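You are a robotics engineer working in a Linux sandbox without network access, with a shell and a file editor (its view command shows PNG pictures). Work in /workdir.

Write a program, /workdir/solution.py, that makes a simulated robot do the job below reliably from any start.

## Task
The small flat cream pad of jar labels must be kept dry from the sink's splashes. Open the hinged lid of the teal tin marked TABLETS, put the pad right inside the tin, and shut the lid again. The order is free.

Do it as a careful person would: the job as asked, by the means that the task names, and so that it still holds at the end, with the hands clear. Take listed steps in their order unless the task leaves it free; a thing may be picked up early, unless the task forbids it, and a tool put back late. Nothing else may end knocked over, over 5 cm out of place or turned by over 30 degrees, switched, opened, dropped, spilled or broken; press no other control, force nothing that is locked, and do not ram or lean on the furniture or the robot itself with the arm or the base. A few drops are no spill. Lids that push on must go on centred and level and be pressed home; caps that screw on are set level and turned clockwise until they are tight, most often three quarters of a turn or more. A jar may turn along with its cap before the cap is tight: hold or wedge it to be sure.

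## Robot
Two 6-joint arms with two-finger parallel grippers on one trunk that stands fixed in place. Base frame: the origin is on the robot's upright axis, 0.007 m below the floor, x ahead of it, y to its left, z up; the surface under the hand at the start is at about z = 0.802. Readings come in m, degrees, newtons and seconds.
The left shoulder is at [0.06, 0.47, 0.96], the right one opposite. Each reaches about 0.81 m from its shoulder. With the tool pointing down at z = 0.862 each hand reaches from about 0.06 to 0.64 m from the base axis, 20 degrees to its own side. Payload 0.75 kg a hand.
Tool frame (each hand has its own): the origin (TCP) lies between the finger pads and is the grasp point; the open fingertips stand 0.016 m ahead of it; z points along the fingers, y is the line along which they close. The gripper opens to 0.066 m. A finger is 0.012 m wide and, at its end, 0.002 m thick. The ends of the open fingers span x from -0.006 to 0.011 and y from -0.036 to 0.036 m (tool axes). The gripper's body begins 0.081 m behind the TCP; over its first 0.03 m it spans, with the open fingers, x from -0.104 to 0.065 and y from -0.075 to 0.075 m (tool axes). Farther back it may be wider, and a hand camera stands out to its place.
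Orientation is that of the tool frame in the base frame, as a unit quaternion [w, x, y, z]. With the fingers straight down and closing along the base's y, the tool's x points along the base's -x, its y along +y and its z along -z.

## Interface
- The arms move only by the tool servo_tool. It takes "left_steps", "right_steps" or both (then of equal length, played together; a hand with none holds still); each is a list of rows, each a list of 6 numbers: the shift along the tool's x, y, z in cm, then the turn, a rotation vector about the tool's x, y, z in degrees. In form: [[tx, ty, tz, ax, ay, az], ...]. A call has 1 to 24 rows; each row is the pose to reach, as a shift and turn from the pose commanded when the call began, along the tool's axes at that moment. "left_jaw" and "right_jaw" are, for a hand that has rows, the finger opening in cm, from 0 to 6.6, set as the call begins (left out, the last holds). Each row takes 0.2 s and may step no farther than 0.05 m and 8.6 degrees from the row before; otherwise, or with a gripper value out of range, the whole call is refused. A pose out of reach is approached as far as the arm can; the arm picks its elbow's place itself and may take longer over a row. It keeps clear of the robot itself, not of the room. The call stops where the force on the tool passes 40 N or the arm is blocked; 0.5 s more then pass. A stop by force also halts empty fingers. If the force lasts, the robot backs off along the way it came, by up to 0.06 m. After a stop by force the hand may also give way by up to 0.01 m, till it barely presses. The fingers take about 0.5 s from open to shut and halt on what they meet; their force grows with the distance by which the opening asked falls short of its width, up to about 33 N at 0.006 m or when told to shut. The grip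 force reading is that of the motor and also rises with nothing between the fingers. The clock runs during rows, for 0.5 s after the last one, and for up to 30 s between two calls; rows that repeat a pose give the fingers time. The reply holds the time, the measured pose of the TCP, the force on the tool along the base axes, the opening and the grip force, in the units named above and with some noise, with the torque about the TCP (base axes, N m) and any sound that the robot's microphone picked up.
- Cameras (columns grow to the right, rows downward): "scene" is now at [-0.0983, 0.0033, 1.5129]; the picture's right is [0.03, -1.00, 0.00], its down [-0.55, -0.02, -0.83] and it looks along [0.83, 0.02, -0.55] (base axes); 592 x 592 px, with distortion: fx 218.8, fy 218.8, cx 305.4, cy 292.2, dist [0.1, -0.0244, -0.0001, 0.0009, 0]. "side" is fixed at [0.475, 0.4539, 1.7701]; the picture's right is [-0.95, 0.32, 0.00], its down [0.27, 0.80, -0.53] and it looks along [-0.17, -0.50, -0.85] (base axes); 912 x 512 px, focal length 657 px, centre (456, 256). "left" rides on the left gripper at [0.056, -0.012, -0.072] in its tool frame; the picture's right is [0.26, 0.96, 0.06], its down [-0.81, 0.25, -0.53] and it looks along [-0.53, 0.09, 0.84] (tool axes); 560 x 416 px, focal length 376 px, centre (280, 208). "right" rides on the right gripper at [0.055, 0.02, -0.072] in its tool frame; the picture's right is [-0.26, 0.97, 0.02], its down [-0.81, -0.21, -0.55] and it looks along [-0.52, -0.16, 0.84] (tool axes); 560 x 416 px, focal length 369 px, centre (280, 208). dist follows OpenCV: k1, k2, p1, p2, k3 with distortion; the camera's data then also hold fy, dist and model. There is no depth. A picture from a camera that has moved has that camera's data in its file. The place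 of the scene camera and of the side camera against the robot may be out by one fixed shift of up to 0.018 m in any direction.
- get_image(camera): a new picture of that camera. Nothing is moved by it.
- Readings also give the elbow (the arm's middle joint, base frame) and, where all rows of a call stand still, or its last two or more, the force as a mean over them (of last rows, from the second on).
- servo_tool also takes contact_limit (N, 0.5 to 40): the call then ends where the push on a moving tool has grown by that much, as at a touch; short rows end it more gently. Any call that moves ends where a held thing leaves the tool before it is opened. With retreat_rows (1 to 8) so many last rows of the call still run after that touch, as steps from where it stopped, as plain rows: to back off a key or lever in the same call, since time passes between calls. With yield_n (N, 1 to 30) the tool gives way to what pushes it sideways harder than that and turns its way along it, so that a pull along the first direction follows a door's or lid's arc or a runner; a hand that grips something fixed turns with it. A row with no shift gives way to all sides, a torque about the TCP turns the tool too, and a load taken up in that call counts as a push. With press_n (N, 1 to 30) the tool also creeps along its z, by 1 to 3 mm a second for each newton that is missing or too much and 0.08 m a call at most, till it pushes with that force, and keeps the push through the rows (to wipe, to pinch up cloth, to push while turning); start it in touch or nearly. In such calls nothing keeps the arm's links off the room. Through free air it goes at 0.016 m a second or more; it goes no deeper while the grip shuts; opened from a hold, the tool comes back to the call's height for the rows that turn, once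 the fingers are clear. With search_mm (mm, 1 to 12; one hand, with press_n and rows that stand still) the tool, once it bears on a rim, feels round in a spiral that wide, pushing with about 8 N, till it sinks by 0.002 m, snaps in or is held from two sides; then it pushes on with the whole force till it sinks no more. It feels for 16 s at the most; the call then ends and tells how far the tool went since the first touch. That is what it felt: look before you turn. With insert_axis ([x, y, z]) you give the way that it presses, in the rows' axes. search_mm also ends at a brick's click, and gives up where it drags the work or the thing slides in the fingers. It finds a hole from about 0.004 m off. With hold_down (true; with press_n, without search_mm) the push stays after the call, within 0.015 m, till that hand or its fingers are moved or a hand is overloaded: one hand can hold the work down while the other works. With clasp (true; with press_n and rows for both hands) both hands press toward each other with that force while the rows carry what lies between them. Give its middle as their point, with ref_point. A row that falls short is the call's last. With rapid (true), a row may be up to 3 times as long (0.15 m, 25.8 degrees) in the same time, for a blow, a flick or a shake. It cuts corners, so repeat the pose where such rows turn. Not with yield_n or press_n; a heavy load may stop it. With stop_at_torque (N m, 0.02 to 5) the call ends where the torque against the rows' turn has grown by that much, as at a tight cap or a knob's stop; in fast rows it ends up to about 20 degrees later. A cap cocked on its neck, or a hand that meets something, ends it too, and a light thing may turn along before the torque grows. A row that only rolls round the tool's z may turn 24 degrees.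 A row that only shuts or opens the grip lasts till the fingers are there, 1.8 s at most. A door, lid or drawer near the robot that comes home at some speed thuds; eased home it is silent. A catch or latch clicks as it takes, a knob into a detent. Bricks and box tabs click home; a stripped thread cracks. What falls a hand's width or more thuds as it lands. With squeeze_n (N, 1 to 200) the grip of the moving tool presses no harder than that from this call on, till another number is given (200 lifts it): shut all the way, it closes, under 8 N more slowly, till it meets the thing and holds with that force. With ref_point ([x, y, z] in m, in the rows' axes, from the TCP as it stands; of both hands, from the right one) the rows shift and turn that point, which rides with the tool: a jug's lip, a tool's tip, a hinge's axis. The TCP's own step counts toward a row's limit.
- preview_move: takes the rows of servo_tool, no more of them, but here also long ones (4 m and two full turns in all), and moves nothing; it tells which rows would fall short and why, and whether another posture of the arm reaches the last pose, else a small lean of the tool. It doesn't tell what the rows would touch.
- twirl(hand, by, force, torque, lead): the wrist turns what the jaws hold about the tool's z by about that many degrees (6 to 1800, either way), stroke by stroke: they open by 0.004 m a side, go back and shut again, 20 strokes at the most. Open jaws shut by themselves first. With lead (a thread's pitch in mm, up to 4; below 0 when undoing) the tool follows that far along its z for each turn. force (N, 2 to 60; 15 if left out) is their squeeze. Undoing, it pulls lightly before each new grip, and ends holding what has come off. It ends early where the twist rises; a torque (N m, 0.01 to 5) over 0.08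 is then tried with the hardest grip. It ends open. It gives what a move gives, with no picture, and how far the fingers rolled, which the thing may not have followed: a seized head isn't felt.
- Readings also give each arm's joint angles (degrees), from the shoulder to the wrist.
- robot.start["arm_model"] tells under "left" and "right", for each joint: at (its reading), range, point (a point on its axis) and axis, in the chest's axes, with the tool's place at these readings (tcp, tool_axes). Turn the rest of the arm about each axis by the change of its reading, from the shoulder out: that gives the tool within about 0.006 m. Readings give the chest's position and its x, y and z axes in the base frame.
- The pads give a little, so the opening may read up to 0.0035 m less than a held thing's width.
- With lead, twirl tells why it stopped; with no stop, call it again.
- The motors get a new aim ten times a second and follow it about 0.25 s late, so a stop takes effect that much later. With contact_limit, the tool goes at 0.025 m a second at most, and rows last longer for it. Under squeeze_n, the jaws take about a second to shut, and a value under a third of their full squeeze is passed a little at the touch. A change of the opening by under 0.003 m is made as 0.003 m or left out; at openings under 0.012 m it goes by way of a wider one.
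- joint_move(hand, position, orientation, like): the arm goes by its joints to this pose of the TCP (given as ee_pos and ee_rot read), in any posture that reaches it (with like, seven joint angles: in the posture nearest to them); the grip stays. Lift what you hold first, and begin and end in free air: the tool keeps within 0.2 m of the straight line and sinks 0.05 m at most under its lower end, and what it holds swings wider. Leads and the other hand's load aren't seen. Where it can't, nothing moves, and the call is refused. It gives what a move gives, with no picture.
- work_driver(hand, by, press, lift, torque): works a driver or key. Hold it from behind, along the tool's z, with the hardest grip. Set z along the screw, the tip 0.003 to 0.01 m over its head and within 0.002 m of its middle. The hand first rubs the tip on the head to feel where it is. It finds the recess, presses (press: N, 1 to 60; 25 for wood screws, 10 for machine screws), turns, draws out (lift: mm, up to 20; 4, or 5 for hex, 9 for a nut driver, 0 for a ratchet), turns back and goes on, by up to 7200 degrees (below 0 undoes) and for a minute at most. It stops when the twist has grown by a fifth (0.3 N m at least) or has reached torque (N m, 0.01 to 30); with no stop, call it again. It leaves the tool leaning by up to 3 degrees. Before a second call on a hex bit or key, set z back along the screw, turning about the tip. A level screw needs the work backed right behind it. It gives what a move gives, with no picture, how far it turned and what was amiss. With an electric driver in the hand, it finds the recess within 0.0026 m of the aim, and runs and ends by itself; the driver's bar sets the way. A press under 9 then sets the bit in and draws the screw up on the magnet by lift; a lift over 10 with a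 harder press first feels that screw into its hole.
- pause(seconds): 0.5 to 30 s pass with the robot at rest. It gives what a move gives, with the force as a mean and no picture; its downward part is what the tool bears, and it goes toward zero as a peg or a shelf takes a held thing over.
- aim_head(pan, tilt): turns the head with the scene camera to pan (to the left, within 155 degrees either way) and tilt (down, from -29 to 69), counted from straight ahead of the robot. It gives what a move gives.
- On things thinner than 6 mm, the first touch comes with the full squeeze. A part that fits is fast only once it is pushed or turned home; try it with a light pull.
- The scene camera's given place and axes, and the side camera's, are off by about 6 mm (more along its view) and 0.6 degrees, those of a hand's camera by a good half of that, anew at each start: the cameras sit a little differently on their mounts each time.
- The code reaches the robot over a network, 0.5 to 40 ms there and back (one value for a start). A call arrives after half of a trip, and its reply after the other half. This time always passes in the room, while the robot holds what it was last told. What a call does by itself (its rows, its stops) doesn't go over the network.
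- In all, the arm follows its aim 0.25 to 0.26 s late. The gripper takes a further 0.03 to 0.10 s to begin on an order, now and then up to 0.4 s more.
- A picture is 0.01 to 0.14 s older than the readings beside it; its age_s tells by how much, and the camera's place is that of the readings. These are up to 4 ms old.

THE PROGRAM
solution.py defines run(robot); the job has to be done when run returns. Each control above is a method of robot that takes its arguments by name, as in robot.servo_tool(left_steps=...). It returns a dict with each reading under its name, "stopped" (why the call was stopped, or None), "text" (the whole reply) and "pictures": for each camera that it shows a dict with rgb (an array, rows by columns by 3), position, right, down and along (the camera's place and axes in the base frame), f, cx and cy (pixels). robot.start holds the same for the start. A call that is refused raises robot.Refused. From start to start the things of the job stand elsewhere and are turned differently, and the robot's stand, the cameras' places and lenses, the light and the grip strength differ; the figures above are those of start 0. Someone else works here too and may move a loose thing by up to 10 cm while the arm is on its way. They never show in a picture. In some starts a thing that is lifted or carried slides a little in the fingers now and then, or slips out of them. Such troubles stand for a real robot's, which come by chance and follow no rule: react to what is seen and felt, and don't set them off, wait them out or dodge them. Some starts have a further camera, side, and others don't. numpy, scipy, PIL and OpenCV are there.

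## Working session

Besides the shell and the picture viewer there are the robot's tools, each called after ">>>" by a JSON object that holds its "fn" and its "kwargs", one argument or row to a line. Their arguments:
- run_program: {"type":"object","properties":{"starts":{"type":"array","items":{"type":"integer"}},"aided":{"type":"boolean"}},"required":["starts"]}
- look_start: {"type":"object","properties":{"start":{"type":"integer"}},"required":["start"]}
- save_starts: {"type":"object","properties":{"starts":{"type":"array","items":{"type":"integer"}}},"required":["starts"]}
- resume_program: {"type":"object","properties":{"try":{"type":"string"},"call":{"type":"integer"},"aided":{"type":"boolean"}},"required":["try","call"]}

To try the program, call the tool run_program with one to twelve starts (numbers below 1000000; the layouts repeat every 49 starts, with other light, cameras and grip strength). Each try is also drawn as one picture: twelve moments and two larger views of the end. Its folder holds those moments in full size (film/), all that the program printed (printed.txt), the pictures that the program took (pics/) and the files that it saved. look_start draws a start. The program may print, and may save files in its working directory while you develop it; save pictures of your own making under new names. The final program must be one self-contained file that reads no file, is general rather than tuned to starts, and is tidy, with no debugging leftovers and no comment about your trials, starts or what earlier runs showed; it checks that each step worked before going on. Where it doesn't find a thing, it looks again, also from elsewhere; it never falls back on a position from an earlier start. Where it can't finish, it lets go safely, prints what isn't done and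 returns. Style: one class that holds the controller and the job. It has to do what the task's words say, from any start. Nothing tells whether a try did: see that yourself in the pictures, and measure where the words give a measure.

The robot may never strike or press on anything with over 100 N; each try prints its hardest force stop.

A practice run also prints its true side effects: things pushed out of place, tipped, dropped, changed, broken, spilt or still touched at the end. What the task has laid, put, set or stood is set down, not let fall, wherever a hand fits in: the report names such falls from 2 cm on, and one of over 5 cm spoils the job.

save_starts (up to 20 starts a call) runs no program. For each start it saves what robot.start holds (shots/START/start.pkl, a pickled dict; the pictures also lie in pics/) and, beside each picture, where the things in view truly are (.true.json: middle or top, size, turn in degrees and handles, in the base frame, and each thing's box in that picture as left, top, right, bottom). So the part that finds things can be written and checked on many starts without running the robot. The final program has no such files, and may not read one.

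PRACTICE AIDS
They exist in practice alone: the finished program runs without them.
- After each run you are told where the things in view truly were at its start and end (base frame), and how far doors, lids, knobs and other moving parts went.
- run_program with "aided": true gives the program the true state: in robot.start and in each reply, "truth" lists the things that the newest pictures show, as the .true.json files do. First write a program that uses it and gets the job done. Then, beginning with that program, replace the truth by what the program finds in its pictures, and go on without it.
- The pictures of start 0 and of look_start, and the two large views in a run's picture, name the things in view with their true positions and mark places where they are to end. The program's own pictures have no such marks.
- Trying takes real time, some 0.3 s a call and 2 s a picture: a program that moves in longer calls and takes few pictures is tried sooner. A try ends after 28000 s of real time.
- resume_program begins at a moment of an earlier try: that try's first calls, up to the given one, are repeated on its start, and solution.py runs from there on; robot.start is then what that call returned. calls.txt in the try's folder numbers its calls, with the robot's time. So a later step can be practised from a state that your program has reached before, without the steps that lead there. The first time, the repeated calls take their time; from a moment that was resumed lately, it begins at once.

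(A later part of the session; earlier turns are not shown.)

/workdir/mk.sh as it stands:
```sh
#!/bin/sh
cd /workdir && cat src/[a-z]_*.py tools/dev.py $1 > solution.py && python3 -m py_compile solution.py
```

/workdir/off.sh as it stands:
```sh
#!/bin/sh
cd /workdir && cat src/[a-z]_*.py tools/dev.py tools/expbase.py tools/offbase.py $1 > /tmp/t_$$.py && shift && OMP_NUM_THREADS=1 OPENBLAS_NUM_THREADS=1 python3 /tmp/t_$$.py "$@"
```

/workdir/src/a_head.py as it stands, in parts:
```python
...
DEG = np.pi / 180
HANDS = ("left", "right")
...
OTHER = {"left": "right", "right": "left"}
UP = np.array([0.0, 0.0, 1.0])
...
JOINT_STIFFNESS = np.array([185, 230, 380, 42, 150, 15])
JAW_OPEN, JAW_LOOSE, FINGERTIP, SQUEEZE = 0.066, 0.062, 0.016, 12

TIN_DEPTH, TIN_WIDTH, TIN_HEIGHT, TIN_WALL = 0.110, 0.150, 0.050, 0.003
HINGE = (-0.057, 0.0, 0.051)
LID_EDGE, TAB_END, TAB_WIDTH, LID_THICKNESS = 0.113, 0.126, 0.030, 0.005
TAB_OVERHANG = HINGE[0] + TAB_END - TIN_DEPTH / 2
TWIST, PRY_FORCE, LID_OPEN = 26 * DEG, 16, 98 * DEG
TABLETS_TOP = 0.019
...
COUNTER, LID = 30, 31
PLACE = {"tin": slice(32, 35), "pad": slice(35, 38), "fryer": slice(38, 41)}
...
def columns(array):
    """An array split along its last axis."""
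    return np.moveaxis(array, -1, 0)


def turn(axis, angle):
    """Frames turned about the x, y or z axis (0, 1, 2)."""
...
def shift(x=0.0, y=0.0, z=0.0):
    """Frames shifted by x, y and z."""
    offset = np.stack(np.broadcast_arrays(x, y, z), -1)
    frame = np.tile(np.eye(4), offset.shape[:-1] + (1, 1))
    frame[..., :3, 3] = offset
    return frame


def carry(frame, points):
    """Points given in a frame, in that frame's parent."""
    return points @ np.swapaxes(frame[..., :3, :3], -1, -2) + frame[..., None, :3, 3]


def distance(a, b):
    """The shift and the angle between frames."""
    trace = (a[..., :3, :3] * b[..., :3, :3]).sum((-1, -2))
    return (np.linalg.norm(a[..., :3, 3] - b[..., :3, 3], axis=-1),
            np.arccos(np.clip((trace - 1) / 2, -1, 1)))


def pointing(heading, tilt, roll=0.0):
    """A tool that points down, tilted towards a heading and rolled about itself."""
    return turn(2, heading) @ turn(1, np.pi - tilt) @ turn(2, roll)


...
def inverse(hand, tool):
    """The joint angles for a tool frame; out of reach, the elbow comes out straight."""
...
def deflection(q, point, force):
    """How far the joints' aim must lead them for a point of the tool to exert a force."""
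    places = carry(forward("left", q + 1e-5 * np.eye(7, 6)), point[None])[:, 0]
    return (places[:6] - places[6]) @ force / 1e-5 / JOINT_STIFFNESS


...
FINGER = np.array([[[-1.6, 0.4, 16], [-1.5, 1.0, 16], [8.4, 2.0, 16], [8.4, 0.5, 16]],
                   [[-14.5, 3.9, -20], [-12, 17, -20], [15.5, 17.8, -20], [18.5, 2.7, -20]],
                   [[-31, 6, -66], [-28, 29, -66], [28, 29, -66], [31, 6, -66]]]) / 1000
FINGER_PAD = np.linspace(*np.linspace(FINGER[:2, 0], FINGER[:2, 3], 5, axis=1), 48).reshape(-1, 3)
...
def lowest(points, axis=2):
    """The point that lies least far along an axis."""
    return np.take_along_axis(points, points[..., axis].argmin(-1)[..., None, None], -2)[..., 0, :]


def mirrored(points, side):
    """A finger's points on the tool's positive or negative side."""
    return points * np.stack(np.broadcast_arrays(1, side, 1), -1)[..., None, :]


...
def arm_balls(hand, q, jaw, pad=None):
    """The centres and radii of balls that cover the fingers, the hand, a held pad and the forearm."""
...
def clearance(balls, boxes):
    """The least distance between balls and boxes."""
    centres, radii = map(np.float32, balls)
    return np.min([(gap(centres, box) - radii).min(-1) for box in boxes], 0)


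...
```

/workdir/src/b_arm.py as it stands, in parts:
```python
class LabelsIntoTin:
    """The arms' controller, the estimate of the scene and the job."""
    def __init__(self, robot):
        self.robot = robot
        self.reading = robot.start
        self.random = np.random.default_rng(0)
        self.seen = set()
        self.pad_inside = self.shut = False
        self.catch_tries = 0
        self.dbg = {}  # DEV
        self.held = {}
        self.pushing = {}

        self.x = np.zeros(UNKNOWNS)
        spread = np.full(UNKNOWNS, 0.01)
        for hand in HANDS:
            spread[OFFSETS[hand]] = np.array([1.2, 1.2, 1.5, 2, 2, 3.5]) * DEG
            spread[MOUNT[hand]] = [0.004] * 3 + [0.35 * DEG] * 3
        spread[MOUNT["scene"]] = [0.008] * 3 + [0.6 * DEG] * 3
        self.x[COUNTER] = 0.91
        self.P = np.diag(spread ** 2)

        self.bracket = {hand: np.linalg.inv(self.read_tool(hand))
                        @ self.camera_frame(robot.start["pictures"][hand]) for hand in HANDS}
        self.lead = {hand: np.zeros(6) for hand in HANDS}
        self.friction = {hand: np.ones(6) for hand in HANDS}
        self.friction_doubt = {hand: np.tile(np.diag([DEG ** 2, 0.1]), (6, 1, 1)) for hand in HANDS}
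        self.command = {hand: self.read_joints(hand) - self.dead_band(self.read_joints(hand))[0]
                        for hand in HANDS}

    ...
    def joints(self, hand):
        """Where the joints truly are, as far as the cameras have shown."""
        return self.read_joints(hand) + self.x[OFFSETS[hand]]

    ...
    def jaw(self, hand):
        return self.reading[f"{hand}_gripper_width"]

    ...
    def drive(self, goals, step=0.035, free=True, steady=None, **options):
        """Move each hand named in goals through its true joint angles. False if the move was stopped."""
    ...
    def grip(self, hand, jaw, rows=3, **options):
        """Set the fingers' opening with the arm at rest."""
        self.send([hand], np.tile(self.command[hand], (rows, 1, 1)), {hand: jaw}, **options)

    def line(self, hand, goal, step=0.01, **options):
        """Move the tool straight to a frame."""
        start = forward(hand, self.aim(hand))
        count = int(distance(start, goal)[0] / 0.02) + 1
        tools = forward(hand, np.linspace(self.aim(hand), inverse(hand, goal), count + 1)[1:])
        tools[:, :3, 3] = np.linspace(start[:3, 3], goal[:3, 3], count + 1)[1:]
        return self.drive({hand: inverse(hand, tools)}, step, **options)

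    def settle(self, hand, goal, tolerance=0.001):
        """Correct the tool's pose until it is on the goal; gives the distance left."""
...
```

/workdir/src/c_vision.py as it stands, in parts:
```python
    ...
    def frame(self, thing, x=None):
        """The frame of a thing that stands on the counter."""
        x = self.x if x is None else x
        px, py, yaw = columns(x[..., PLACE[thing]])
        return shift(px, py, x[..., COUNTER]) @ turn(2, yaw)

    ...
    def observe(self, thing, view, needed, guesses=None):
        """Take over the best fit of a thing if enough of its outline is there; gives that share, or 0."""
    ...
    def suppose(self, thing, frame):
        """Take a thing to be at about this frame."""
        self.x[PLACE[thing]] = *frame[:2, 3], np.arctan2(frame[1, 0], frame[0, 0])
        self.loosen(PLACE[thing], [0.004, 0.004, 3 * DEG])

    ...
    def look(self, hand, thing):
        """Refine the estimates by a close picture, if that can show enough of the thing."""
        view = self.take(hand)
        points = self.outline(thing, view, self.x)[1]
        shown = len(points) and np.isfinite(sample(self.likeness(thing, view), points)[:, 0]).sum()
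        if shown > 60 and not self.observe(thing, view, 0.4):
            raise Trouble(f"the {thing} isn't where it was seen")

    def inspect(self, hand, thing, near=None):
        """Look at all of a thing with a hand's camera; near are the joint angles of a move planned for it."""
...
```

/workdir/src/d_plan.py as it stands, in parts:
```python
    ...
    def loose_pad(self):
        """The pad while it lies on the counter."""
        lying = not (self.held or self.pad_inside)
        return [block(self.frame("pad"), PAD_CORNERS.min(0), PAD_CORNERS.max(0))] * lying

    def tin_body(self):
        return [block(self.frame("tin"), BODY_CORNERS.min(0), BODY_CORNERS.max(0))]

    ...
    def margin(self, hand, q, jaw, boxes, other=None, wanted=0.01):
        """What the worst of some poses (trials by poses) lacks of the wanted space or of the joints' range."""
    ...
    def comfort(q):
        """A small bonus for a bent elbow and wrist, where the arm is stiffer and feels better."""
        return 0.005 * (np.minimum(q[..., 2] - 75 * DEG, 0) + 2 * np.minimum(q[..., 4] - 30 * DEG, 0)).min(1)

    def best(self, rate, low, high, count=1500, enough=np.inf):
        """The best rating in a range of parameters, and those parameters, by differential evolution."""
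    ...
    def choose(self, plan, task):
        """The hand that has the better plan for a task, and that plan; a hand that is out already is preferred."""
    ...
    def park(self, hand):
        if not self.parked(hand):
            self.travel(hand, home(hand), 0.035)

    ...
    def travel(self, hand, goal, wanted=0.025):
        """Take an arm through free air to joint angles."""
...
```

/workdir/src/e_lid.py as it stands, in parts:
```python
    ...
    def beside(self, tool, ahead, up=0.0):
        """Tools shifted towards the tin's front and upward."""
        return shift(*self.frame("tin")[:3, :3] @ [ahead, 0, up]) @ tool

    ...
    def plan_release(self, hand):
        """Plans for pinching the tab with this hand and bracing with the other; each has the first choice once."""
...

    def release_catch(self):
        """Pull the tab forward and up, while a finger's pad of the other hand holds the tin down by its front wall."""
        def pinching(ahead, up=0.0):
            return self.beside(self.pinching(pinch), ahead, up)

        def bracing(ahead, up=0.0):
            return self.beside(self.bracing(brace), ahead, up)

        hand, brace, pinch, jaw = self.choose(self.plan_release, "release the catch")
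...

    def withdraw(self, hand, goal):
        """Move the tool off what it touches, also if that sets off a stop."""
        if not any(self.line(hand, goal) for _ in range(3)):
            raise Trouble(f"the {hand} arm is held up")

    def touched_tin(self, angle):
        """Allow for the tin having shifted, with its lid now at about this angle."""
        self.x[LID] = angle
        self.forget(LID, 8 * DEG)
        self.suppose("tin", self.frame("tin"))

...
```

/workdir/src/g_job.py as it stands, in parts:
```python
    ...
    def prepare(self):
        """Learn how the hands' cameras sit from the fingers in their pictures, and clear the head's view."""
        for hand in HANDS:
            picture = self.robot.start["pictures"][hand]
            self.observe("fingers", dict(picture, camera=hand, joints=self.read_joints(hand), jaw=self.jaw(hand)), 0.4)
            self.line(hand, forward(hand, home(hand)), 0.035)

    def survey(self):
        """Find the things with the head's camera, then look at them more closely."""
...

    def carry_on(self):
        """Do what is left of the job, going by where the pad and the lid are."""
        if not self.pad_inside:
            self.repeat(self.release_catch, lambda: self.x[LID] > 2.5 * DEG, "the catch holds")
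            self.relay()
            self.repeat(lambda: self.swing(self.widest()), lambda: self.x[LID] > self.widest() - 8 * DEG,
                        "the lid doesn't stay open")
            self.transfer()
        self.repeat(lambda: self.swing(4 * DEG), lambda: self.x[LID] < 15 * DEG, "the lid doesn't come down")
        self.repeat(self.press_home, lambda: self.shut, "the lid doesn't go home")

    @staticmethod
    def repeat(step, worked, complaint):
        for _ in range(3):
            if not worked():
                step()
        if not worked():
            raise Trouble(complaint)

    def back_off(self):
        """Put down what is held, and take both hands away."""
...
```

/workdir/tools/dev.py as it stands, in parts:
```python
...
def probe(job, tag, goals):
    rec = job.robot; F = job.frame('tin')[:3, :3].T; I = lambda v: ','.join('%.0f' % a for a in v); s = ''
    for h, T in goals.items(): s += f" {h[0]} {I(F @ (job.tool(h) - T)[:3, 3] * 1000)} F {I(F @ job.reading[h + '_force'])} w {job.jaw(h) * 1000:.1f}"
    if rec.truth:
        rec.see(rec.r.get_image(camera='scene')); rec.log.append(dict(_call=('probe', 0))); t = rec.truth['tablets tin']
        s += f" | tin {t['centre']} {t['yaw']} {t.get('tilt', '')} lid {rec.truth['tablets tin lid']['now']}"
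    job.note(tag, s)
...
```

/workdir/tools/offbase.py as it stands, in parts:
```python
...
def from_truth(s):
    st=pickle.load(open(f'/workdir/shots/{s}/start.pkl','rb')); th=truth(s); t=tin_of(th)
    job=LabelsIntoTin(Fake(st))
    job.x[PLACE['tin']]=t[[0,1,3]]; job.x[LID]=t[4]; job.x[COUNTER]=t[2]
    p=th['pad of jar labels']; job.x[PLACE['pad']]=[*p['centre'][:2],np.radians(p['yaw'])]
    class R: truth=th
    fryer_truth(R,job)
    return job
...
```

View /workdir/v/a.png

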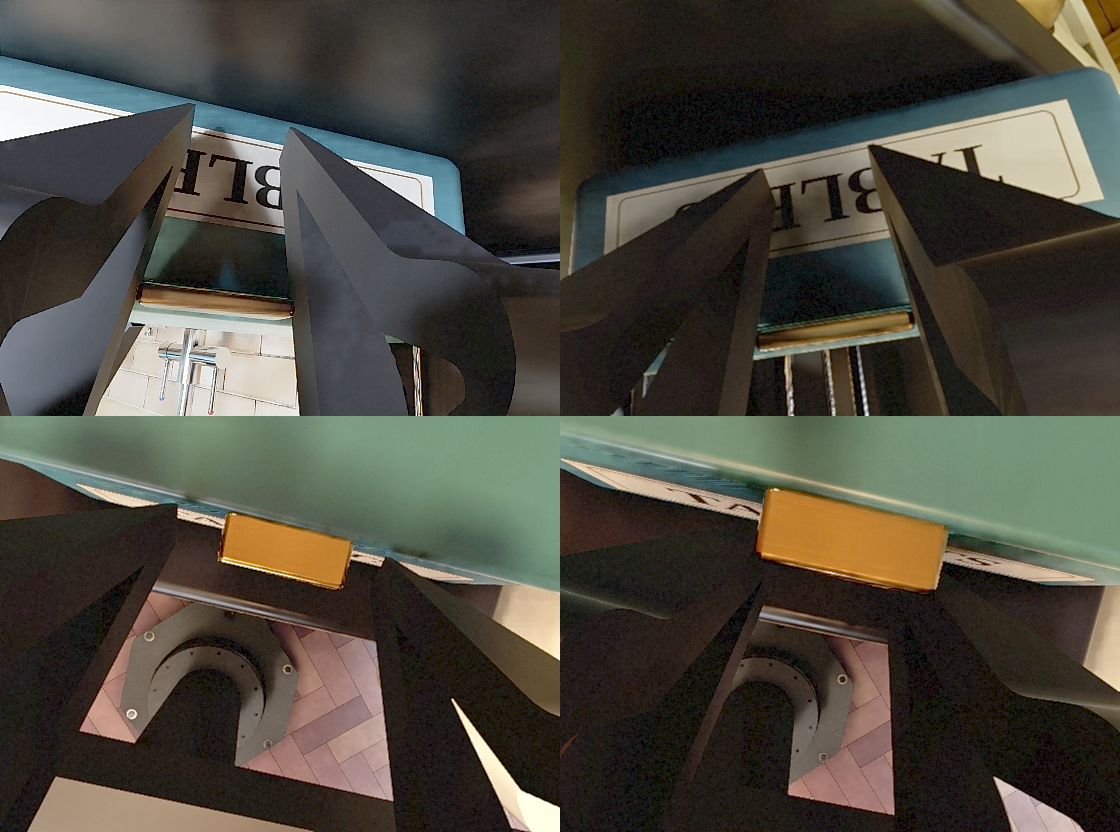

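```bash
cd /workdir && for r in runs/032_start10 runs/032_start14 runs/032_start27 runs/032_start47; do echo == $r; grep -E "^[0-9]+ (set|\(|STOP|release)" $r/fits.txt | sed -e 's/ w [0-9.]*//g' -e 's/array//g' -e 's/  */ /g' | cut -c1-150 | head -7; done; for r in 033 034 035 036 037; do echo == $r; cut -c1-420 runs/${r}_*/printed.txt | head -14; done
```

```text
== runs/032_start10
8 release the catch left [0, -112] (([ 0.0547, 1.2049, 0.3556, 0.6961, -0.0009, 1.6 ]), ([-0.5084, 0.7958, 1.6517, 0.017 ]))
28 set l 3,2,1 F 1,-0,-9 r -1,-3,4 F -10,16,-2 | tin [0.49, -0.016, 0.93] -176.0 0 lid -0.0
30 (16, 0, 0.002) l 0,1,2 F 22,6,3 r -1,-4,5 F -14,-6,1 | tin [0.492, -0.017, 0.93] -176.0 0 lid -0.0
32 (16, 13, 0) l 1,4,3 F 12,0,-7 r 0,-3,5 F -12,-6,0 | tin [0.49, -0.016, 0.93] -175.0 0 lid 0.1
34 (16, 26, 0) l -1,4,-0 F 29,12,-1 r 0,-3,5 F -12,-5,2 | tin [0.49, -0.016, 0.93] -175.0 0 lid 0.1
36 (0, 26, 0) l 1,2,-1 F 5,3,2 r 1,-2,4 F 6,-10,2 | tin [0.491, -0.015, 0.93] -176.0 0 lid 0.0
45 release the catch left [0, -124] (([ 0.7705, 1.2349, 0.2649, 0.6472, -0.0032, 1.567 ]), ([-0.5272, 0.8061, 0.4429, 0.017 ]))
== runs/032_start14
10 release the catch right [-150, -13] (([-0.1661, -1.2156, 0.7161, -0.5535, -0.0106, -1.5867]), ([-0.1315, 0.7226, -0.6798, 0.017 ]))
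27 set r 4,2,2 F 2,-1,-12 l -0,0,0 F -15,-6,-2 | tin [0.477, 0.004, 0.931] 24.0 0 lid 0.0
29 (16, 0, 0.002) r 4,3,2 F 23,-15,0 l 0,0,2 F -25,-4,-3 | tin [0.477, 0.004, 0.931] 25.0 0 lid 0.0
31 (16, 13, 0) r 5,4,0 F 24,-22,-6 l 0,0,2 F -23,-4,-2 | tin [0.478, 0.005, 0.931] 26.0 0 lid 0.1
32 STOP stopped in row 11 (right hand): the force on the tool passed its limit [-1.4, 0.6, 0.2] [2.8, 2.9, 1.4]
41 release the catch right [-167, -6] (([ 0.9202, -1.114 , 0.636 , -0.6073, -0.004 , -0.8877]), ([0.8021, 0.8873, 1.1418, 0.017 ]))
59 set r 1,-1,1 F 1,-5,-11 l -1,3,0 F -15,-1,-1 | tin [0.479, 0.013, 0.931] 30.0 0 lid 0.0
== runs/032_start27
9 release the catch right [-126, -14] (([ 0.8324, -1.2729, 0.4265, -0.8536, -0.012 , -0.8978]), ([-0.2266, 1.2128, 0.6294, 0.017 ]))
27 set r 3,-0,-3 F 20,15,-2 l -1,-1,-1 F -15,12,2 | tin [0.528, -0.09, 0.943] 71.0 0 lid -0.0
29 (16, 0, 0.002) r 0,-1,-2 F 35,13,-4 l -1,-1,-1 F -22,6,-2 | tin [0.527, -0.09, 0.943] 71.0 0 lid -0.0
31 (16, 13, 0) r 1,0,-3 F 16,-2,-8 l -1,-1,-1 F -21,5,-2 | tin [0.527, -0.088, 0.943] 72.0 0 lid 0.4
33 (16, 26, 0) r 1,0,-1 F 15,-2,-9 l -1,-1,-1 F -22,5,-2 | tin [0.528, -0.086, 0.945] 73.0 1 lid 0.8
35 (0, 26, 0) r 3,1,1 F 8,8,-0 l -1,0,-1 F -4,2,-2 | tin [0.53, -0.087, 0.946] 74.0 3 lid 0.1
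45 release the catch right [-126, -15] (([ 0.763 , -1.3619, 0.5437, -0.6669, -0.0119, -0.5824]), ([-0.2217, 1.2136, 0.6372, 0.0169]))
== runs/032_start47
9 release the catch right [-126, -1] (([ 0.0633, -1.2347, 0.5642, -0.5067, -0.0118, -1.3982]), ([-0.8539, 1.0971, 0.032 , 0.017 ]))
25 set r 2,1,3 F 0,-1,-9 l -1,0,-1 F -17,3,2 | tin [0.451, -0.089, 0.928] 55.0 0 lid -0.0
27 (16, 0, 0.002) r -3,0,2 F 18,6,-6 l 0,1,1 F -8,-2,0 | tin [0.448, -0.086, 0.928] 54.0 0 lid 0.0
29 (16, 13, 0) r -1,3,1 F 9,-16,-4 l 0,1,1 F -8,-1,1 | tin [0.449, -0.084, 0.928] 56.0 1 lid 0.1
31 (16, 26, 0) r 0,2,1 F 8,-20,-6 l 0,1,1 F -7,-1,0 | tin [0.449, -0.083, 0.928] 57.0 1 lid 0.1
33 (0, 26, 0) r 1,3,-1 F -4,-7,-4 l 0,1,0 F 0,0,-2 | tin [0.449, -0.083, 0.928] 58.0 0 lid -0.0
43 release the catch right [-126, -1] (([ 0.161 , -1.0987, 0.6864, -0.5375, -0.0052, 0.6405]), ([-0.0425, 1.0825, 1.3966, 0.017 ]))
== 033
[1.    0.    0.3   0.    0.035 0.   ] 0.23 0.0018 [3,-6 F21,3 t0 L-0.0][3,-5 F11,-9 t0 L-0.0][3,-3 F8,-12 t0 L-0.0][3,1 F9,-11 t0 L0.0][3,1 F13,-8 t1 L0.1][3,2 F15,-9 t1 L0.1][3,7 F13,-7 t4 L0.1][4,-0 F4,5 t0 L-0.0]
[1.    0.5   0.3   0.    0.035 0.   ] 0.15 0.0011 [1,-5 F19,1 t0 L-0.0][1,-4 F3,-8 t0 L-0.0][1,-5 F6,-12 t0 L-0.0][1,-1 F8,-11 t2 L-0.0][0,1 F12,-11 t3 L-0.0][1,2 F20,-9 t3 L-0.0][1,9 F18,-10 t7 L-0.0][1,0 F-1,5 t0 L-0.0]
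[-1.     0.5    0.3    0.     0.035  0.   ] 0.14 0.001 [1,-5 F16,2 t0 L-0.0][1,-5 F0,-10 t0 L-0.0][1,-2 F5,-11 t0 L-0.0][1,0 F6,-11 t0 L-0.0][-0,3 F12,-10 t1 L-0.0][0,4 F18,-6 t2 L-0.0][0,6 F17,-11 t3 L-0.0][1,1 F-1,5 t0 L-0.0]
[1.    0.5   0.3   0.4   0.035 0.   ] 0.16 0.0011 [1,-6 F17,2 t0 L-0.0][1,-6 F8,-10 t0 L-0.0][1,-3 F5,-12 t0 L-0.0][1,0 F5,-12 t0 L-0.0][0,2 F14,-9 t1 L-0.0][-0,2 F16,-6 t1 L0.0][-0,2 F20,-12 t1 L0.0][1,-0 F-1,6 t0 L-0.0]
[ 1.     0.9    0.3   -0.2    0.035  0.   ] 0.17 0.0021 [3,-7 F24,2 t0 L-0.0][3,-5 F7,-7 t0 L-0.0][3,-0 F8,-8 t0 L-0.0][3,1 F10,-9 t0 L0.0][2,1 F12,-7 t0 L0.0][2,1 F17,-7 t0 L0.0][2,1 F17,-12 t0 L0.0][2,-2 F0,5 t0 L-0.0]
== 034
82 14 62 0 90 16 m 2 0 rise 19 27 Traceback (most recent call last):
  File "<frozen runpy>", line 203, in _run_module_as_main
  File "<frozen runpy>", line 88, in _run_code
  File "solution.py", line 1414, in run
    try: LabelsIntoTin(rec).work()
         ~~~~~~~~~~~~~~~~~~~~~~~^^
  File "solution.py", line 1433, in work
    job.inspect(hand,'tin',inverse(hand,pose(0,0))); job.travel(hand,inverse(hand,pose(.03,0))); job.look(hand,'tin'); job.look(holder,'tin')
                                                                                                 ~~~~~~~~^^^^^^^^^^^^
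  File "solution.py", line 746, in look
    raise Trouble(f"the {thing} isn't where it was seen")
<run_path>.Trouble: the tin isn't where it was seen
== 035
82 14 62 0 90 16 m 2 0 rise 19 27 [-1,-1,-1 F27/-16 y-1 t0 L0.0][-1,2,-2 F14/-14 y-1 t0 L0.1][-1,2,-3 F12/-13 y-2 t0 L0.0][-0,2,-4 F33/-14 y-3 t1 L0.0]
82 14 62 10 90 16 m 4 -0 rise 13 22 [-1,1,-2 F31/-17 y-1 t0 L0.0][-1,2,-2 F15/-17 y-1 t0 L0.1][-1,3,-3 F12/-17 y-1 t0 L0.1][-1,4,-4 F34/-17 y-1 t0 L0.0]
82 14 62 -8 90 16 m -1 -5 rise 21 31 
84 14 74 5 90 16 m -2 -5 rise 17 32 
82 14 62 0 90 22 m 2 0 rise 19 27 [-1,1,-2 F4/-1 y-0 t0 L0.0]STOP[-1,3,-2 F21/-14 y-0 t1 L0.2][-0,5,-3 F28/-15 y-0 t1 L0.1][-0,9,-2 F-3/-1 y-0 t2 L0.1]STOP
78 14 50 0 90 16 m 4 0 rise 15 20 [-1,1,-2 F28/-18 y0 t0 L0.0][-1,1,-1 F13/-16 y0 t0 L0.0][-1,2,-2 F14/-17 y0 t0 L0.1][-1,3,-4 F33/-18 y0 t0 L0.1]
== 036
[-6.7, 25.7, 3.3] [0.31, 0.35, 0.24] 0.0661 0.2
[-4.0, 12.8, -9.0] [0.59, -0.38, 0.6] 0.0661 0.0
[0.2, 8.3, -7.9] [0.66, -0.25, 0.54] 0.0661 0.2
[-13.0, 32.0, -1.8] [0.01, -0.28, -0.28] 0.0661 0.6
== 037
[-0.08  0.93  0.37] 16 sc -4 [0.0 F34/-22 z-4][-3.8 F16/-20 z5][-7.9 F9/-20 z10]
[-0.08  0.93  0.37] 8 sc -4 [0.0 F19/-17 z-1][-2.6 F7/-17 z7][-7.8 F6/-14 z7]
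[-0.    0.92  0.4 ] 16 sc -0 [0.0 F35/-24 z-2][0.0 F18/-24 z8][-0.6 F15/-25 z13][-4.2 F20/-23 z8]
[0.   0.84 0.55] 16 sc -0 [0.0 F28/-15 z0][-0.2 F16/-15 z8][-6.1 F17/-15 z9]
[0.32 0.93 0.16] 16 sc -1 [0.0 F23/-23 z3][-0.1 F12/-22 z10][-5.1 F11/-22 z10]
[-0.33  0.93  0.16] 16 sc -1 [0.0 F33/-20 z2][0.1 F16/-21 z12][-5.0 F12/-21 z11]
[0.5  0.85 0.15] 16 sc -0 [0.0 F35/-22 z2][-0.8 F19/-21 z7][-1.5 F18/-22 z10][-8.9 F12/-19 z12]
[-0.5   0.85  0.15] 16 sc -0 [0.0 F34/-22 z1][-0.1 F17/-23 z9][-3.8 F11/-22 z12][-13.4 F13/-20 z11]
[0.7  0.67 0.25] 16 sc -0 [0.0 F33/-13 z2][-0.5 F19/-12 z9][-4.2 F12/-11 z12]
[-0.7   0.67  0.25] 16 sc -0 [0.0 F32/-20 z1][-0.5 F22/-18 z5][-0.7 F16/-18 z11][-7.7 F12/-18 z11]
[0.4  0.82 0.4 ] 16 sc -0 [0.0 F32/-22 z-1][-0.2 F11/-23 z13][-7.0 F14/-22 z11]
[-0.4   0.82  0.4 ] 16 sc -0 [0.0 F33/-19 z-4][-0.1 F23/-21 z4][-0.1 F15/-21 z13][-6.4 F16/-21 z10]
[-0.    0.44  0.9 ] 16 sc -0 [0.0 F23/-16 z1][-5.2 F16/-16 z6]
```

```bash
cd /workdir && python3 - <<'E'
import pickle,numpy as np
for r in ('040_start16','040_start26'):
    L=pickle.load(open(f'runs/{r}/log.pkl','rb'))
    for i,x in list(enumerate(L))[-6:]:
        if 'left_ee_pos' in x: print(r,i,x['_call'][0],{k:(len(v) if isinstance(v,list) else v) for k,v in x['_call'][1].items()},x['left_ee_pos'],x['left_gripper_width'],x['left_grasp_force'],x['left_force'],x['stopped'])
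E
python3 - <<'E'
import cv2
im=cv2.imread('/workdir/runs/040_start16/film.png'); im2=cv2.imread('/workdir/runs/040_start26/film.png')
import numpy as np
cv2.imwrite('/workdir/v/a.png',np.vstack([im[600:],im2[600:]]))
E
```

```text
040_start16 37 servo_tool {'left_steps': 2} [0.4461, 0.1109, 0.9341] 0.0235 32.6 [20.6, -17.0, -11.8] None
040_start16 39 servo_tool {'left_steps': 17} [0.4461, 0.1138, 0.9459] 0.0233 32.9 [-16.1, 16.3, 0.7] None
040_start16 40 servo_tool {'left_jaw': 5.0, 'left_steps': 3} [0.446, 0.1139, 0.9457] 0.0504 0.1 [-4.5, 3.7, -2.5] None
040_start16 41 servo_tool {'right_steps': 10} [0.446, 0.1138, 0.9457] 0.0504 0.1 [-4.4, 4.0, -2.4] None
040_start16 42 servo_tool {'left_steps': 4} [0.4364, 0.1199, 0.978] 0.0504 0.1 [-0.1, -1.4, -7.5] None
040_start26 38 servo_tool {'left_steps': 2} [0.3249, 0.0817, 0.944] 0.0251 33.2 [4.9, -19.5, -14.3] None
040_start26 40 servo_tool {'left_steps': 16} [0.3214, 0.0833, 0.9443] 0.0248 33.0 [-14.5, 18.6, -4.2] None
040_start26 41 servo_tool {'left_jaw': 5.0, 'left_steps': 3} [0.3249, 0.0836, 0.9453] 0.0498 0.1 [-7.0, 11.4, -1.5] None
040_start26 42 servo_tool {'right_steps': 8} [0.3249, 0.0836, 0.9453] 0.0498 0.1 [-6.9, 12.1, -1.5] None
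040_start26 43 servo_tool {'left_steps': 6} [0.3169, 0.0885, 0.9859] 0.0498 0.1 [-0.6, 1.5, -9.4] None
```

View /workdir/v/a.png

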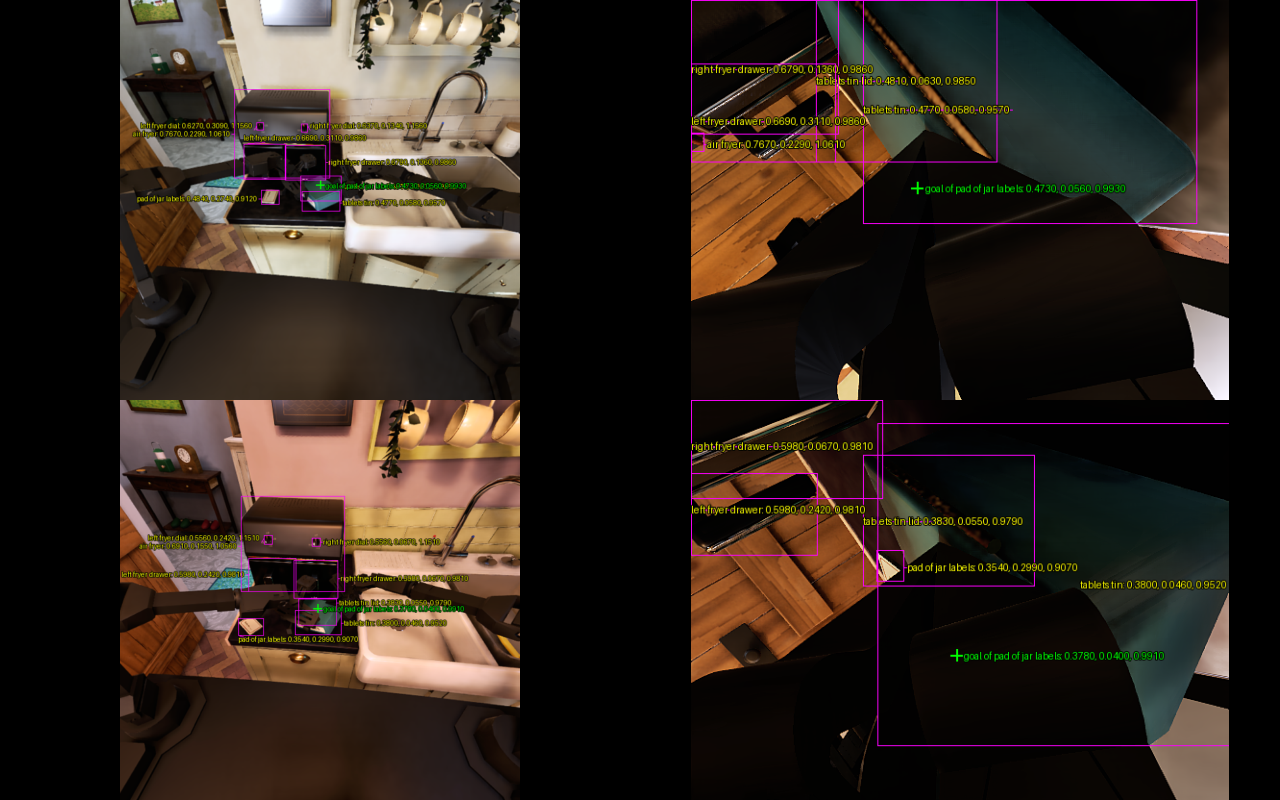

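```bash
cd /workdir && python3 - <<'E'
import pickle,numpy as np
for r in ('040_start16','040_start26'):
    L=pickle.load(open(f'runs/{r}/log.pkl','rb'))
    for i,x in list(enumerate(L))[-22:]:
        if 'left_ee_pos' in x and ('right_steps' in x['_call'][1] or i%4==0): print(r,i,{k:(len(v) if isinstance(v,list) else v) for k,v in x['_call'][1].items()},x['right_ee_pos'],x['right_gripper_width'],x['right_grasp_force'],x['right_force'],x['stopped'],[l for l in x['text'].split('\n') if 'heard' in l])
    from scipy.spatial.transform import Rotation as R
    print(R.from_quat(np.roll(x['right_ee_rot'],-1)).as_matrix().round(2).T)
E
python3 -c "import mujoco" 2>&1 | tail -1
```

```text
040_start16 23 {'right_jaw': 0, 'right_steps': 3} [0.4785, 0.0029, 1.0003] 0.0 25.4 [-13.1, -9.7, 0.4] None []
040_start16 24 {'right_steps': 4} [0.483, 0.0032, 0.9748] 0.0 24.5 [-1.4, -0.2, 4.4] None []
040_start16 25 {'right_steps': 1} [0.4821, 0.0026, 0.9796] 0.0 25.1 [-1.7, 1.5, -8.4] None []
040_start16 26 {'right_steps': 1} [0.4832, 0.0025, 0.9782] 0.0 25.1 [-8.0, -7.0, 0.7] None []
040_start16 27 {'right_steps': 13} [0.484, 0.0032, 0.9734] 0.0 25.7 [-5.3, -1.8, 20.0] None []
040_start16 28 {'left_steps': 2} [0.4842, 0.0029, 0.9734] 0.0 25.6 [-5.2, -2.6, 20.0] None []
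040_start16 32 {'left_steps': 2} [0.4847, 0.0024, 0.9736] 0.0 25.7 [-5.5, -2.5, 20.4] None []
040_start16 36 {'left_steps': 2} [0.4864, 0.0007, 0.9736] 0.0 26.3 [-6.3, -5.6, 20.9] None []
040_start16 40 {'left_jaw': 5.0, 'left_steps': 3} [0.4902, -0.0026, 0.9737] 0.0 26.6 [-3.6, -5.8, 20.5] None []
040_start16 41 {'right_steps': 10} [0.4851, 0.0006, 0.9989] 0.0 27.7 [0.5, -0.1, -13.0] None []
[[ 0.91 -0.39 -0.12]
 [-0.32 -0.5  -0.8 ]
 [ 0.25  0.77 -0.58]]
040_start26 24 {'left_steps': 1} [0.4045, 0.0106, 0.9956] 0.066 0.1 [-11.5, -12.4, -0.6] None []
040_start26 26 {'right_jaw': 0, 'right_steps': 3} [0.4049, 0.0123, 0.9972] 0.0 25.6 [-4.8, -5.5, 2.4] None []
040_start26 27 {'right_steps': 4} [0.4094, 0.0102, 0.9742] 0.0 25.5 [1.2, -0.1, 6.2] None []
040_start26 28 {'right_steps': 12} [0.4104, 0.0087, 0.9697] 0.0 25.9 [2.7, 3.8, 24.9] None []
040_start26 32 {'left_steps': 3} [0.4107, 0.0085, 0.9697] 0.0 25.6 [-3.8, -3.4, 22.3] None []
040_start26 36 {'left_steps': 2} [0.4109, 0.0081, 0.9699] 0.0 25.6 [1.1, 0.9, 23.5] None []
040_start26 40 {'left_steps': 16} [0.4143, 0.0057, 0.9696] 0.0 27.2 [2.3, 0.7, 21.6] None []
040_start26 42 {'right_steps': 8} [0.4107, 0.0063, 0.9985] 0.0 27.9 [1.0, 0.8, -15.1] None []
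[[ 0.96 -0.28 -0.04]
 [-0.23 -0.66 -0.71]
 [ 0.17  0.69 -0.7 ]]
```

```bash
cd /workdir && python3 - <<'E'
s=open('tools/e_lid_vhold.txt').read()
hold=s[s.index('    def holding(self, p):'):s.index('    def release_catch')]
rest=s[s.index('    def withdraw('):]
new='''
    # ---------------------------------------------------------------- moving the tin

    def pinching(self, p):
        """Tools, in the tin's frame, that take the tab by its sides."""
        flip, sweep, lean = columns(p)
        tab = shift(*HINGE) @ turn(1, -self.x[LID]) @ shift(TAB_END - 0.0025, 0, 0.003)
        return (tab @ turn(0, lean) @ turn(1, -sweep) @ shift(0.008 * np.maximum(sweep, 0))
                @ pointing(0, 0, np.pi * (flip > 0)) @ shift(*[0, 0, 0.007] - FINGER[0].mean(0) * [1, 0, 1]))

    def way(self, goal):
        """Frames of the tin on its way to a goal, by the spot where it has room to turn."""
        counter = self.frame("fryer")
        (x0, y0, first), (x1, y1, last) = (placing(np.linalg.inv(counter) @ end) for end in (self.frame("tin"), goal))
        last = first + (last - first + np.pi) % (2 * np.pi) - np.pi
        x, y = TURNING_SPOT if abs(last - first) > 10 * DEG else (x0, y0)
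        stops = np.array([(x0, y0, first), (x, y0, first), (x, y, first), (x, y, last), (x, y1, last), (x1, y1, last)])
        done = np.r_[0, np.linalg.norm(np.diff(stops, axis=0) * [1, 1, 0.1], axis=1).cumsum()]
        x, y, yaw = (np.interp(np.linspace(0, done[-1], int(done[-1] / 0.015) + 3), done, c) for c in stops.T)
        return counter @ shift(x, y) @ turn(2, yaw)

    def plan_drag(self, hand, goal):
        """A pinch, and the share of the way that the hand can go with it."""
        p = np.array([(flip, sweep, lean) for flip in (-1, 1) for sweep in np.linspace(-1.2, 0.9, 15)
                      for lean in np.linspace(-0.24, 0.24, 5)])
        tools = self.way(goal) @ self.pinching(p)[:, None]
        q = inverse(hand, np.stack([tools[:, :-1], tools[:, 1:], tools[:, 1:] @ shift(z=-0.03)], 2)).reshape(-1, 3, 6)
        margins = self.margin(hand, q, JAW_TAB, []) + self.comfort(q)
        shares = np.linspace(0, 1, tools.shape[1])[1:]
        scores = (np.minimum.accumulate(margins.reshape(len(p), -1), 1) - 0.03 * p[:, 2:] ** 2
                  + 0.015 * (shares - 1) - 0.003 * (shares < 1))
        pinch, stop = np.unravel_index(scores.argmax(), scores.shape)
        return scores.max() + 0.015, p[pinch], shares[stop]

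    def drag(self, goal):
        """Slide the tin by its tab towards a goal, as far as one pinch goes."""
        def tool(back):
            return self.frame("tin") @ self.pinching(p) @ shift(z=-back)

        hand, p, share = self.choose(lambda hand: self.plan_drag(hand, goal), "move the tin")
        self.park(OTHER[hand])
        self.inspect(hand, "tin", inverse(hand, tool(0)))
        self.grip(hand, JAW_TAB, 1)
        self.travel(hand, inverse(hand, tool(0.03)))
        self.look(hand, "tin")
        self.settle(hand, tool(0.005), 0.0015)
        self.line(hand, tool(0), 0.004, free=False)
        self.grip(hand, 0, 6, squeeze_n=SQUEEZE)
        self.probe('pinched', {hand: tool(0)})  # DEV
        if abs(self.jaw(hand) - TAB_WIDTH) < 0.005:
            way = self.way(goal)
            tools = shift(z=0.002) @ way[1:1 + round(share * (len(way) - 1))] @ self.pinching(p)
            self.drive({hand: inverse(hand, tools)}, 0.012, free=False)
            self.probe('dragged', {hand: tools[-1]})  # DEV
            self.suppose("tin", self.tool(hand) @ np.linalg.inv(self.pinching(p)))
        self.grip(hand, JAW_TAB, squeeze_n=200)
        self.withdraw(hand, tool(0.03))
        self.touched_tin(self.x[LID])
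        self.inspect(hand, "tin")
        self.grip(hand, JAW_OPEN, 1)

    def move_tin(self, goal, tolerance):
        def there():
            moved, turned = distance(self.frame("tin"), self.frame("fryer") @ goal)
            return moved < tolerance and turned < 10 * DEG

        self.repeat(lambda: self.drag(self.frame("fryer") @ goal), there, "the tin can't be moved", 5)

    # ---------------------------------------------------------------- the catch

    @staticmethod
    def lever(p):
        """Tools with the lower fingertip's foremost corner at the origin, and how far they rise under the tab."""
        flip, heading, slope, roll, across = columns(p)
        flip = np.copysign(1, flip)
        tool = pointing(np.pi + heading, np.pi / 2 - slope, flip * np.pi / 2 + roll)
        pad = carry(tool, mirrored(FINGER_PAD + [0, JAW_OPEN / 2, 0], -flip))
        corner = lowest(pad, 0)
        x, y, z = columns(pad - corner[..., None, :])
        covered = (x < TAB_OVERHANG - 0.003) & (np.abs(y + across[..., None]) < TAB_WIDTH / 2)
        return shift(y=across) @ shift(*columns(-corner)) @ tool, np.where(covered, z, -0.01).max(-1)

    def prying(self, p):
        """Tools whose lower finger lies under the tab, with its tip just off the front wall."""
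        tool, rise = self.lever(p)
        return self.frame("tin") @ shift(TIN_DEPTH / 2 + 0.003, 0, HINGE[2] + 0.001 - rise) @ tool

    def plan_pry(self, hand):
        def rate(p):
            tool = self.prying(p)
            low = shift(z=-0.006) @ tool
            q = inverse(hand, np.stack([self.beside(low, 0.035, 0), low, shift(z=0.025) @ tool], 1))
            rubbing = clearance(arm_balls(hand, q[:, 1], JAW_OPEN), self.tin_body())
            return (self.margin(hand, q, JAW_OPEN, self.loose_pad()) + self.comfort(q)
                    + 3 * np.minimum(rubbing - 0.002, 0) + 0.03 * (np.abs(tool[:, 2, 1]) - 1)
                    - 0.2 * np.abs(p[:, 4]) - 0.001 * p[:, 1] ** 2)

        return self.best(rate, [-1, -1.25, 0, -0.5, -0.01], [1, 1.25, 0.7, 0.5, 0.01], 800)

'''+hold+'''    def release_catch(self, push, press):
        """Lift the tab with one finger, while the other hand pushes the tin's hinge ahead and presses it down."""
        def prying(ahead, up):
            return self.beside(self.prying(pry), ahead, up)

        def holding(ahead, up):
            return self.beside(self.holding(hold)[0], ahead, up)

        hand, pry, hold = self.choose(self.plan_release, "release the catch")
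        holder = OTHER[hand]
        self.park(hand)
        self.inspect(holder, "tin", inverse(holder, holding(0, 0)))
        self.travel(holder, inverse(holder, holding(-0.014, 0.035)))
        self.inspect(hand, "tin", inverse(hand, prying(0, 0)))
        self.travel(hand, inverse(hand, prying(0.035, -0.006)))
        self.look(hand, "tin")
        self.look(holder, "tin")
        self.grip(holder, hold[4])
        self.settle(holder, holding(-0.012, 0.004))
        self.line(holder, holding(0.001, 0.002), 0.005)
        self.line(holder, holding(0.002, -0.003), 0.005, free=False)
        force = push * self.frame("tin")[:3, 0] - press * UP
        for effort in (0.4, 0.7, 1, 1):
            q = self.joints(holder)
            self.drive({holder: [q + deflection(q, 0.012 * UP, effort * force)]}, 0.006, free=False, steady=holder)
            self.probe(('hold', effort), {holder: holding(0, 0)})  # DEV
        self.suppose("tin", shift(*(self.tool(holder) - holding(0, 0))[:3, 3]) @ self.frame("tin"))
        self.look(hand, "tin")
        self.settle(hand, prying(0.001, -0.006))
        for up in (0.012, 0.02, 0.028, 0.036):
            done = self.line(hand, prying(0, up), 0.004, free=False)
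            self.probe(('lift', up), {hand: prying(0, 0), holder: holding(0, 0)})  # DEV
            if not done or self.tool(hand)[2, 3] > prying(0, 0.009)[2, 3]:
                break
        self.withdraw(hand, prying(0, 0.018))
        self.withdraw(hand, prying(0.002, -0.005))
        self.withdraw(hand, prying(0.035, -0.004))
        self.drive({holder: [self.joints(holder)]}, 0.01, free=False, steady=holder)
        self.withdraw(holder, holding(-0.014, 0.035))
        self.touched_tin(5 * DEG)
        self.grip(holder, JAW_OPEN)
        self.park(holder)
        self.inspect(hand, "tin")

'''+rest
open('src/e_lid.py','w').write(new)

s=open('src/a_head.py').read()
s=s.replace("JAW_OPEN, JAW_LOOSE, FINGERTIP, SQUEEZE = 0.066, 0.062, 0.016, 12","JAW_OPEN, JAW_LOOSE, JAW_TAB, FINGERTIP, SQUEEZE = 0.066, 0.062, 0.048, 0.016, 12")
s=s.replace("TWIST, PRY_FORCE, LID_OPEN = 26 * DEG, 16, 98 * DEG","LID_AJAR, LID_OPEN = 2.5 * DEG, 98 * DEG")
s=s.replace("TRUNK = ","# Where the tin has room to turn, and where it stands before the sink's rim.\nTURNING_SPOT, RIM_SPOT = (-0.19, -0.15), (-0.19, -0.197)\nTRUNK = ")
s=s.replace('''def pointing(''','''def placing(frame):
    """The x, y and yaw of a frame."""
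    return *frame[:2, 3], np.arctan2(frame[1, 0], frame[0, 0])


def pointing(''')
open('src/a_head.py','w').write(s)
s=open('src/c_vision.py').read()
s=s.replace("self.x[PLACE[thing]] = *frame[:2, 3], np.arctan2(frame[1, 0], frame[0, 0])","self.x[PLACE[thing]] = placing(frame)")
s=s.replace('''        if shown > 60 and not self.observe(thing, view, 0.4):
''','''        if shown > 60 and not self.observe(thing, view, 0.45) and thing == "pad":
''')
open('src/c_vision.py','w').write(s)
s=open('src/g_job.py').read()
s=s.replace('''            self.repeat(self.release_catch, lambda: self.x[LID] > 2.5 * DEG, "the catch holds")
''','''            self.unlatch()
''')
s=s.replace('''    def carry_on(self):''','''    def unlatch(self):
        """Get the lid out of its catch. If the light tin tips instead, wedge it against the sink's rim for that."""
        if self.x[LID] < LID_AJAR and not self.stiff:
            self.stiff = True
            self.release_catch(10, 28)
        if self.x[LID] < LID_AJAR:
            self.tin_place = np.linalg.inv(self.frame("fryer")) @ self.frame("tin")
            self.move_tin(shift(*RIM_SPOT) @ turn(2, -np.pi / 2), 0.015)
            self.repeat(lambda: self.release_catch(22, 14), lambda: self.x[LID] > LID_AJAR, "the catch holds", 1)
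            self.move_tin(self.tin_place, 0.02)

    def carry_on(self):''')
s=s.replace('''complaint):
        for _ in range(3):''','''complaint, tries=3):
        for _ in range(tries):''')
open('src/g_job.py','w').write(s)
s=open('src/b_arm.py').read()
s=s.replace("        self.catch_tries = 0\n","").replace("self.pad_inside = self.shut = False","self.stiff = self.pad_inside = self.shut = False")
open('src/b_arm.py','w').write(s)
E
cat > /tmp/d.py <<'E'
for s in map(int,sys.argv[1:]):
    job=from_truth(s); job.joints=home; t0=time.time(); out=''; T0=job.frame('tin'); F=job.frame('fryer')
    out+='here %s | '%[round(1e3*job.plan_release(h)[0]) for h in HANDS]
    for goal in (F@shift(*RIM_SPOT)@turn(2,-np.pi/2),T0):
        for k in range(4):
            try: h,p,share=job.choose(lambda h: job.plan_drag(h,goal),'x')
            except Trouble: out+='NONE '; break
            sc=job.plan_drag(h,goal)[0]-.015*share+.003*(share<1)
            w=job.way(goal); job.suppose('tin',w[round(share*(len(w)-1))])
            out+='%s(%.0f,%.0f m%.0f)>%.0f '%(h[0],p[1]/DEG,p[2]/DEG,1e3*sc,job.x[PLACE['tin']][2]/DEG)
            if share==1: break
        if job.x[LID]<.02: out+='| rim %.0f | '%(1e3*job.plan_release('right')[0]); job.x[LID]=8*DEG
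    print(s,'%.0f'%(placing(T0)[2]/DEG),out,flush=True)
E
(./off.sh /tmp/d.py 6 1 28 13 10 12 46 9 31 16 24 26 4 11 > /tmp/a.txt &
./off.sh /tmp/d.py 37 48 42 25 43 44 20 34 29 22 2 14 8 47 27 > /tmp/b.txt; wait); cat /tmp/a.txt /tmp/b.txt
```

```text
6 21 here [-41, -130] | l(52,0 m-6)>-85 | rim -4 | l(43,-7 m-3)>21 
1 33 here [-3, -201] | r(26,14 m-5)>-57 r(-43,7 m-3)>-94 | rim -6 | r(-69,0 m0)>-81 r(9,14 m-5)>-21 r(43,7 m-2)>33 
28 71 here [-2, -156] | r(52,7 m-3)>-20 r(52,14 m-5)>-35 l(52,-7 m-7)>-42 NONE | rim -5 | r(43,14 m-13)>71 
13 82 here [-1, -132] | r(52,7 m-3)>-15 l(52,0 m-3)>-91 r(-43,0 m0)>-95 | rim -4 | r(-69,0 m-0)>-81 l(43,-7 m-3)>-2 r(43,7 m-3)>82 
10 94 here [-2, -130] | r(52,-14 m-18)>140 l(-43,0 m-1)>179 r(-34,-7 m-1)>-90 | rim -4 | r(-52,0 m-1)>-179 l(-52,0 m-1)>94 r(52,-7 m-2)>94 r(52,-14 m-16)>94 
12 94 here [-2, -129] | l(-34,7 m-1)>-177 r(-43,-7 m-2)>-89 | rim -3 | r(-52,0 m-1)>-168 l(-52,7 m-2)>94 
46 98 here [-2, -130] | l(-26,-14 m-17)>-166 r(-43,-7 m-2)>-86 | rim -4 | r(-52,0 m-1)>-158 l(-52,0 m-1)>98 l(-43,-7 m-1)>98 l(-34,-14 m-4)>98 
9 100 here [-1, -95] | r(52,-14 m-8)>141 r(0,-14 m-5)>-126 r(-34,0 m0)>-90 | rim -3 | r(-43,0 m-0)>-162 l(-52,7 m-3)>100 r(52,-14 m-6)>100 
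31 109 here [-3, -129] | l(-34,7 m-1)>-163 r(-43,0 m-1)>-83 | rim -4 | r(-52,0 m-1)>-163 l(-43,7 m-1)>109 
16 126 here [-4, -66] | l(-34,7 m-1)>-172 r(-43,0 m-3)>-87 | rim -4 | r(-52,0 m-2)>-164 l(-52,0 m-2)>126 
24 153 here [-4, -33] | l(17,14 m-9)>-87 | rim -4 | r(-52,0 m-1)>-156 l(-52,7 m-1)>153 
26 155 here [-2, -34] | l(9,14 m-5)>-127 r(-34,0 m0)>-90 | rim -3 | r(-43,-7 m-1)>-175 l(-43,0 m-2)>155 
4 167 here [-7, -53] | r(-43,-7 m-2)>-91 | rim -4 | r(-52,-7 m-3)>167 
11 170 here [-5, -47] | r(-34,-7 m-2)>-90 | rim -3 | r(-43,-7 m-2)>170 
37 -178 here [-5, -21] | r(-34,-7 m-1)>-90 | rim -3 | r(-43,-7 m-1)>-178 
48 -162 here [-21, -1] | l(34,14 m-4)>-84 | rim -4 | l(17,7 m-4)>-162 
42 -156 here [-87, -27] | r(-43,0 m-1)>-85 | rim -4 | r(-52,0 m-2)>-156 
25 -137 here [-36, -3] | r(-34,7 m-1)>-87 | rim -3 | r(-52,0 m-1)>-137 
43 -137 here [-19, -1] | r(-34,0 m0)>-90 | rim -5 | r(-43,0 m0)>-137 
44 -115 here [-90, -4] | r(-43,0 m-1)>-90 | rim -3 | r(-52,0 m-1)>-115 
20 -113 here [-129, -3] | r(-43,0 m0)>-90 | rim -7 | r(-52,0 m0)>-113 
34 -99 here [-129, -6] | r(-52,7 m-2)>-90 | rim -4 | r(-69,0 m-1)>-99 
29 -83 here [-80, -3] | r(-52,0 m0)>-84 | rim -3 | r(-60,0 m0)>-83 
22 -82 here [-131, -4] | r(-52,7 m-1)>-85 | rim -4 | l(43,7 m-1)>-82 
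2 -71 here [-139, -3] | r(-52,7 m-1)>-85 | rim -3 | r(-69,0 m-1)>-71 
14 -66 here [-131, -5] | l(52,7 m-3)>-92 | rim -3 | l(52,0 m-2)>-66 
8 -36 here [-130, -8] | NONE | rim -8 | NONE 
47 -35 here [-129, -6] | r(17,7 m-3)>-90 | rim -3 | r(9,14 m-4)>-35 
27 -19 here [-129, -24] | r(43,14 m-5)>-48 r(0,14 m-4)>-90 | rim -5 | r(-69,0 m-0)>-78 r(9,14 m-7)>-19 r(52,7 m-3)>-19 
```

```bash
cd /workdir && cat > e.py <<'E'
def work(job):
    job.prepare(); job.survey(); job.unlatch(); job.back_off()
LabelsIntoTin.work=work
E
./mk.sh e.py; cat > tools/pr.sh <<'E'
#!/bin/sh
# probes of runs with a prefix
for d in /workdir/runs/$1*; do echo "== ${d##*/}"; grep -vE "^[0-9]+ (tin|pad|fingers|fryer)/" $d/fits.txt | grep -E "${2:-.}" | sed -e 's/(array.*//' -e 's/stopped in row//' -e 's/; the comm.*//' -e "s/[()',]\+ */ /g" -e 's/  */ /g' | cut -c1-130; done
E
chmod +x tools/pr.sh
```

```text
(no output)
```

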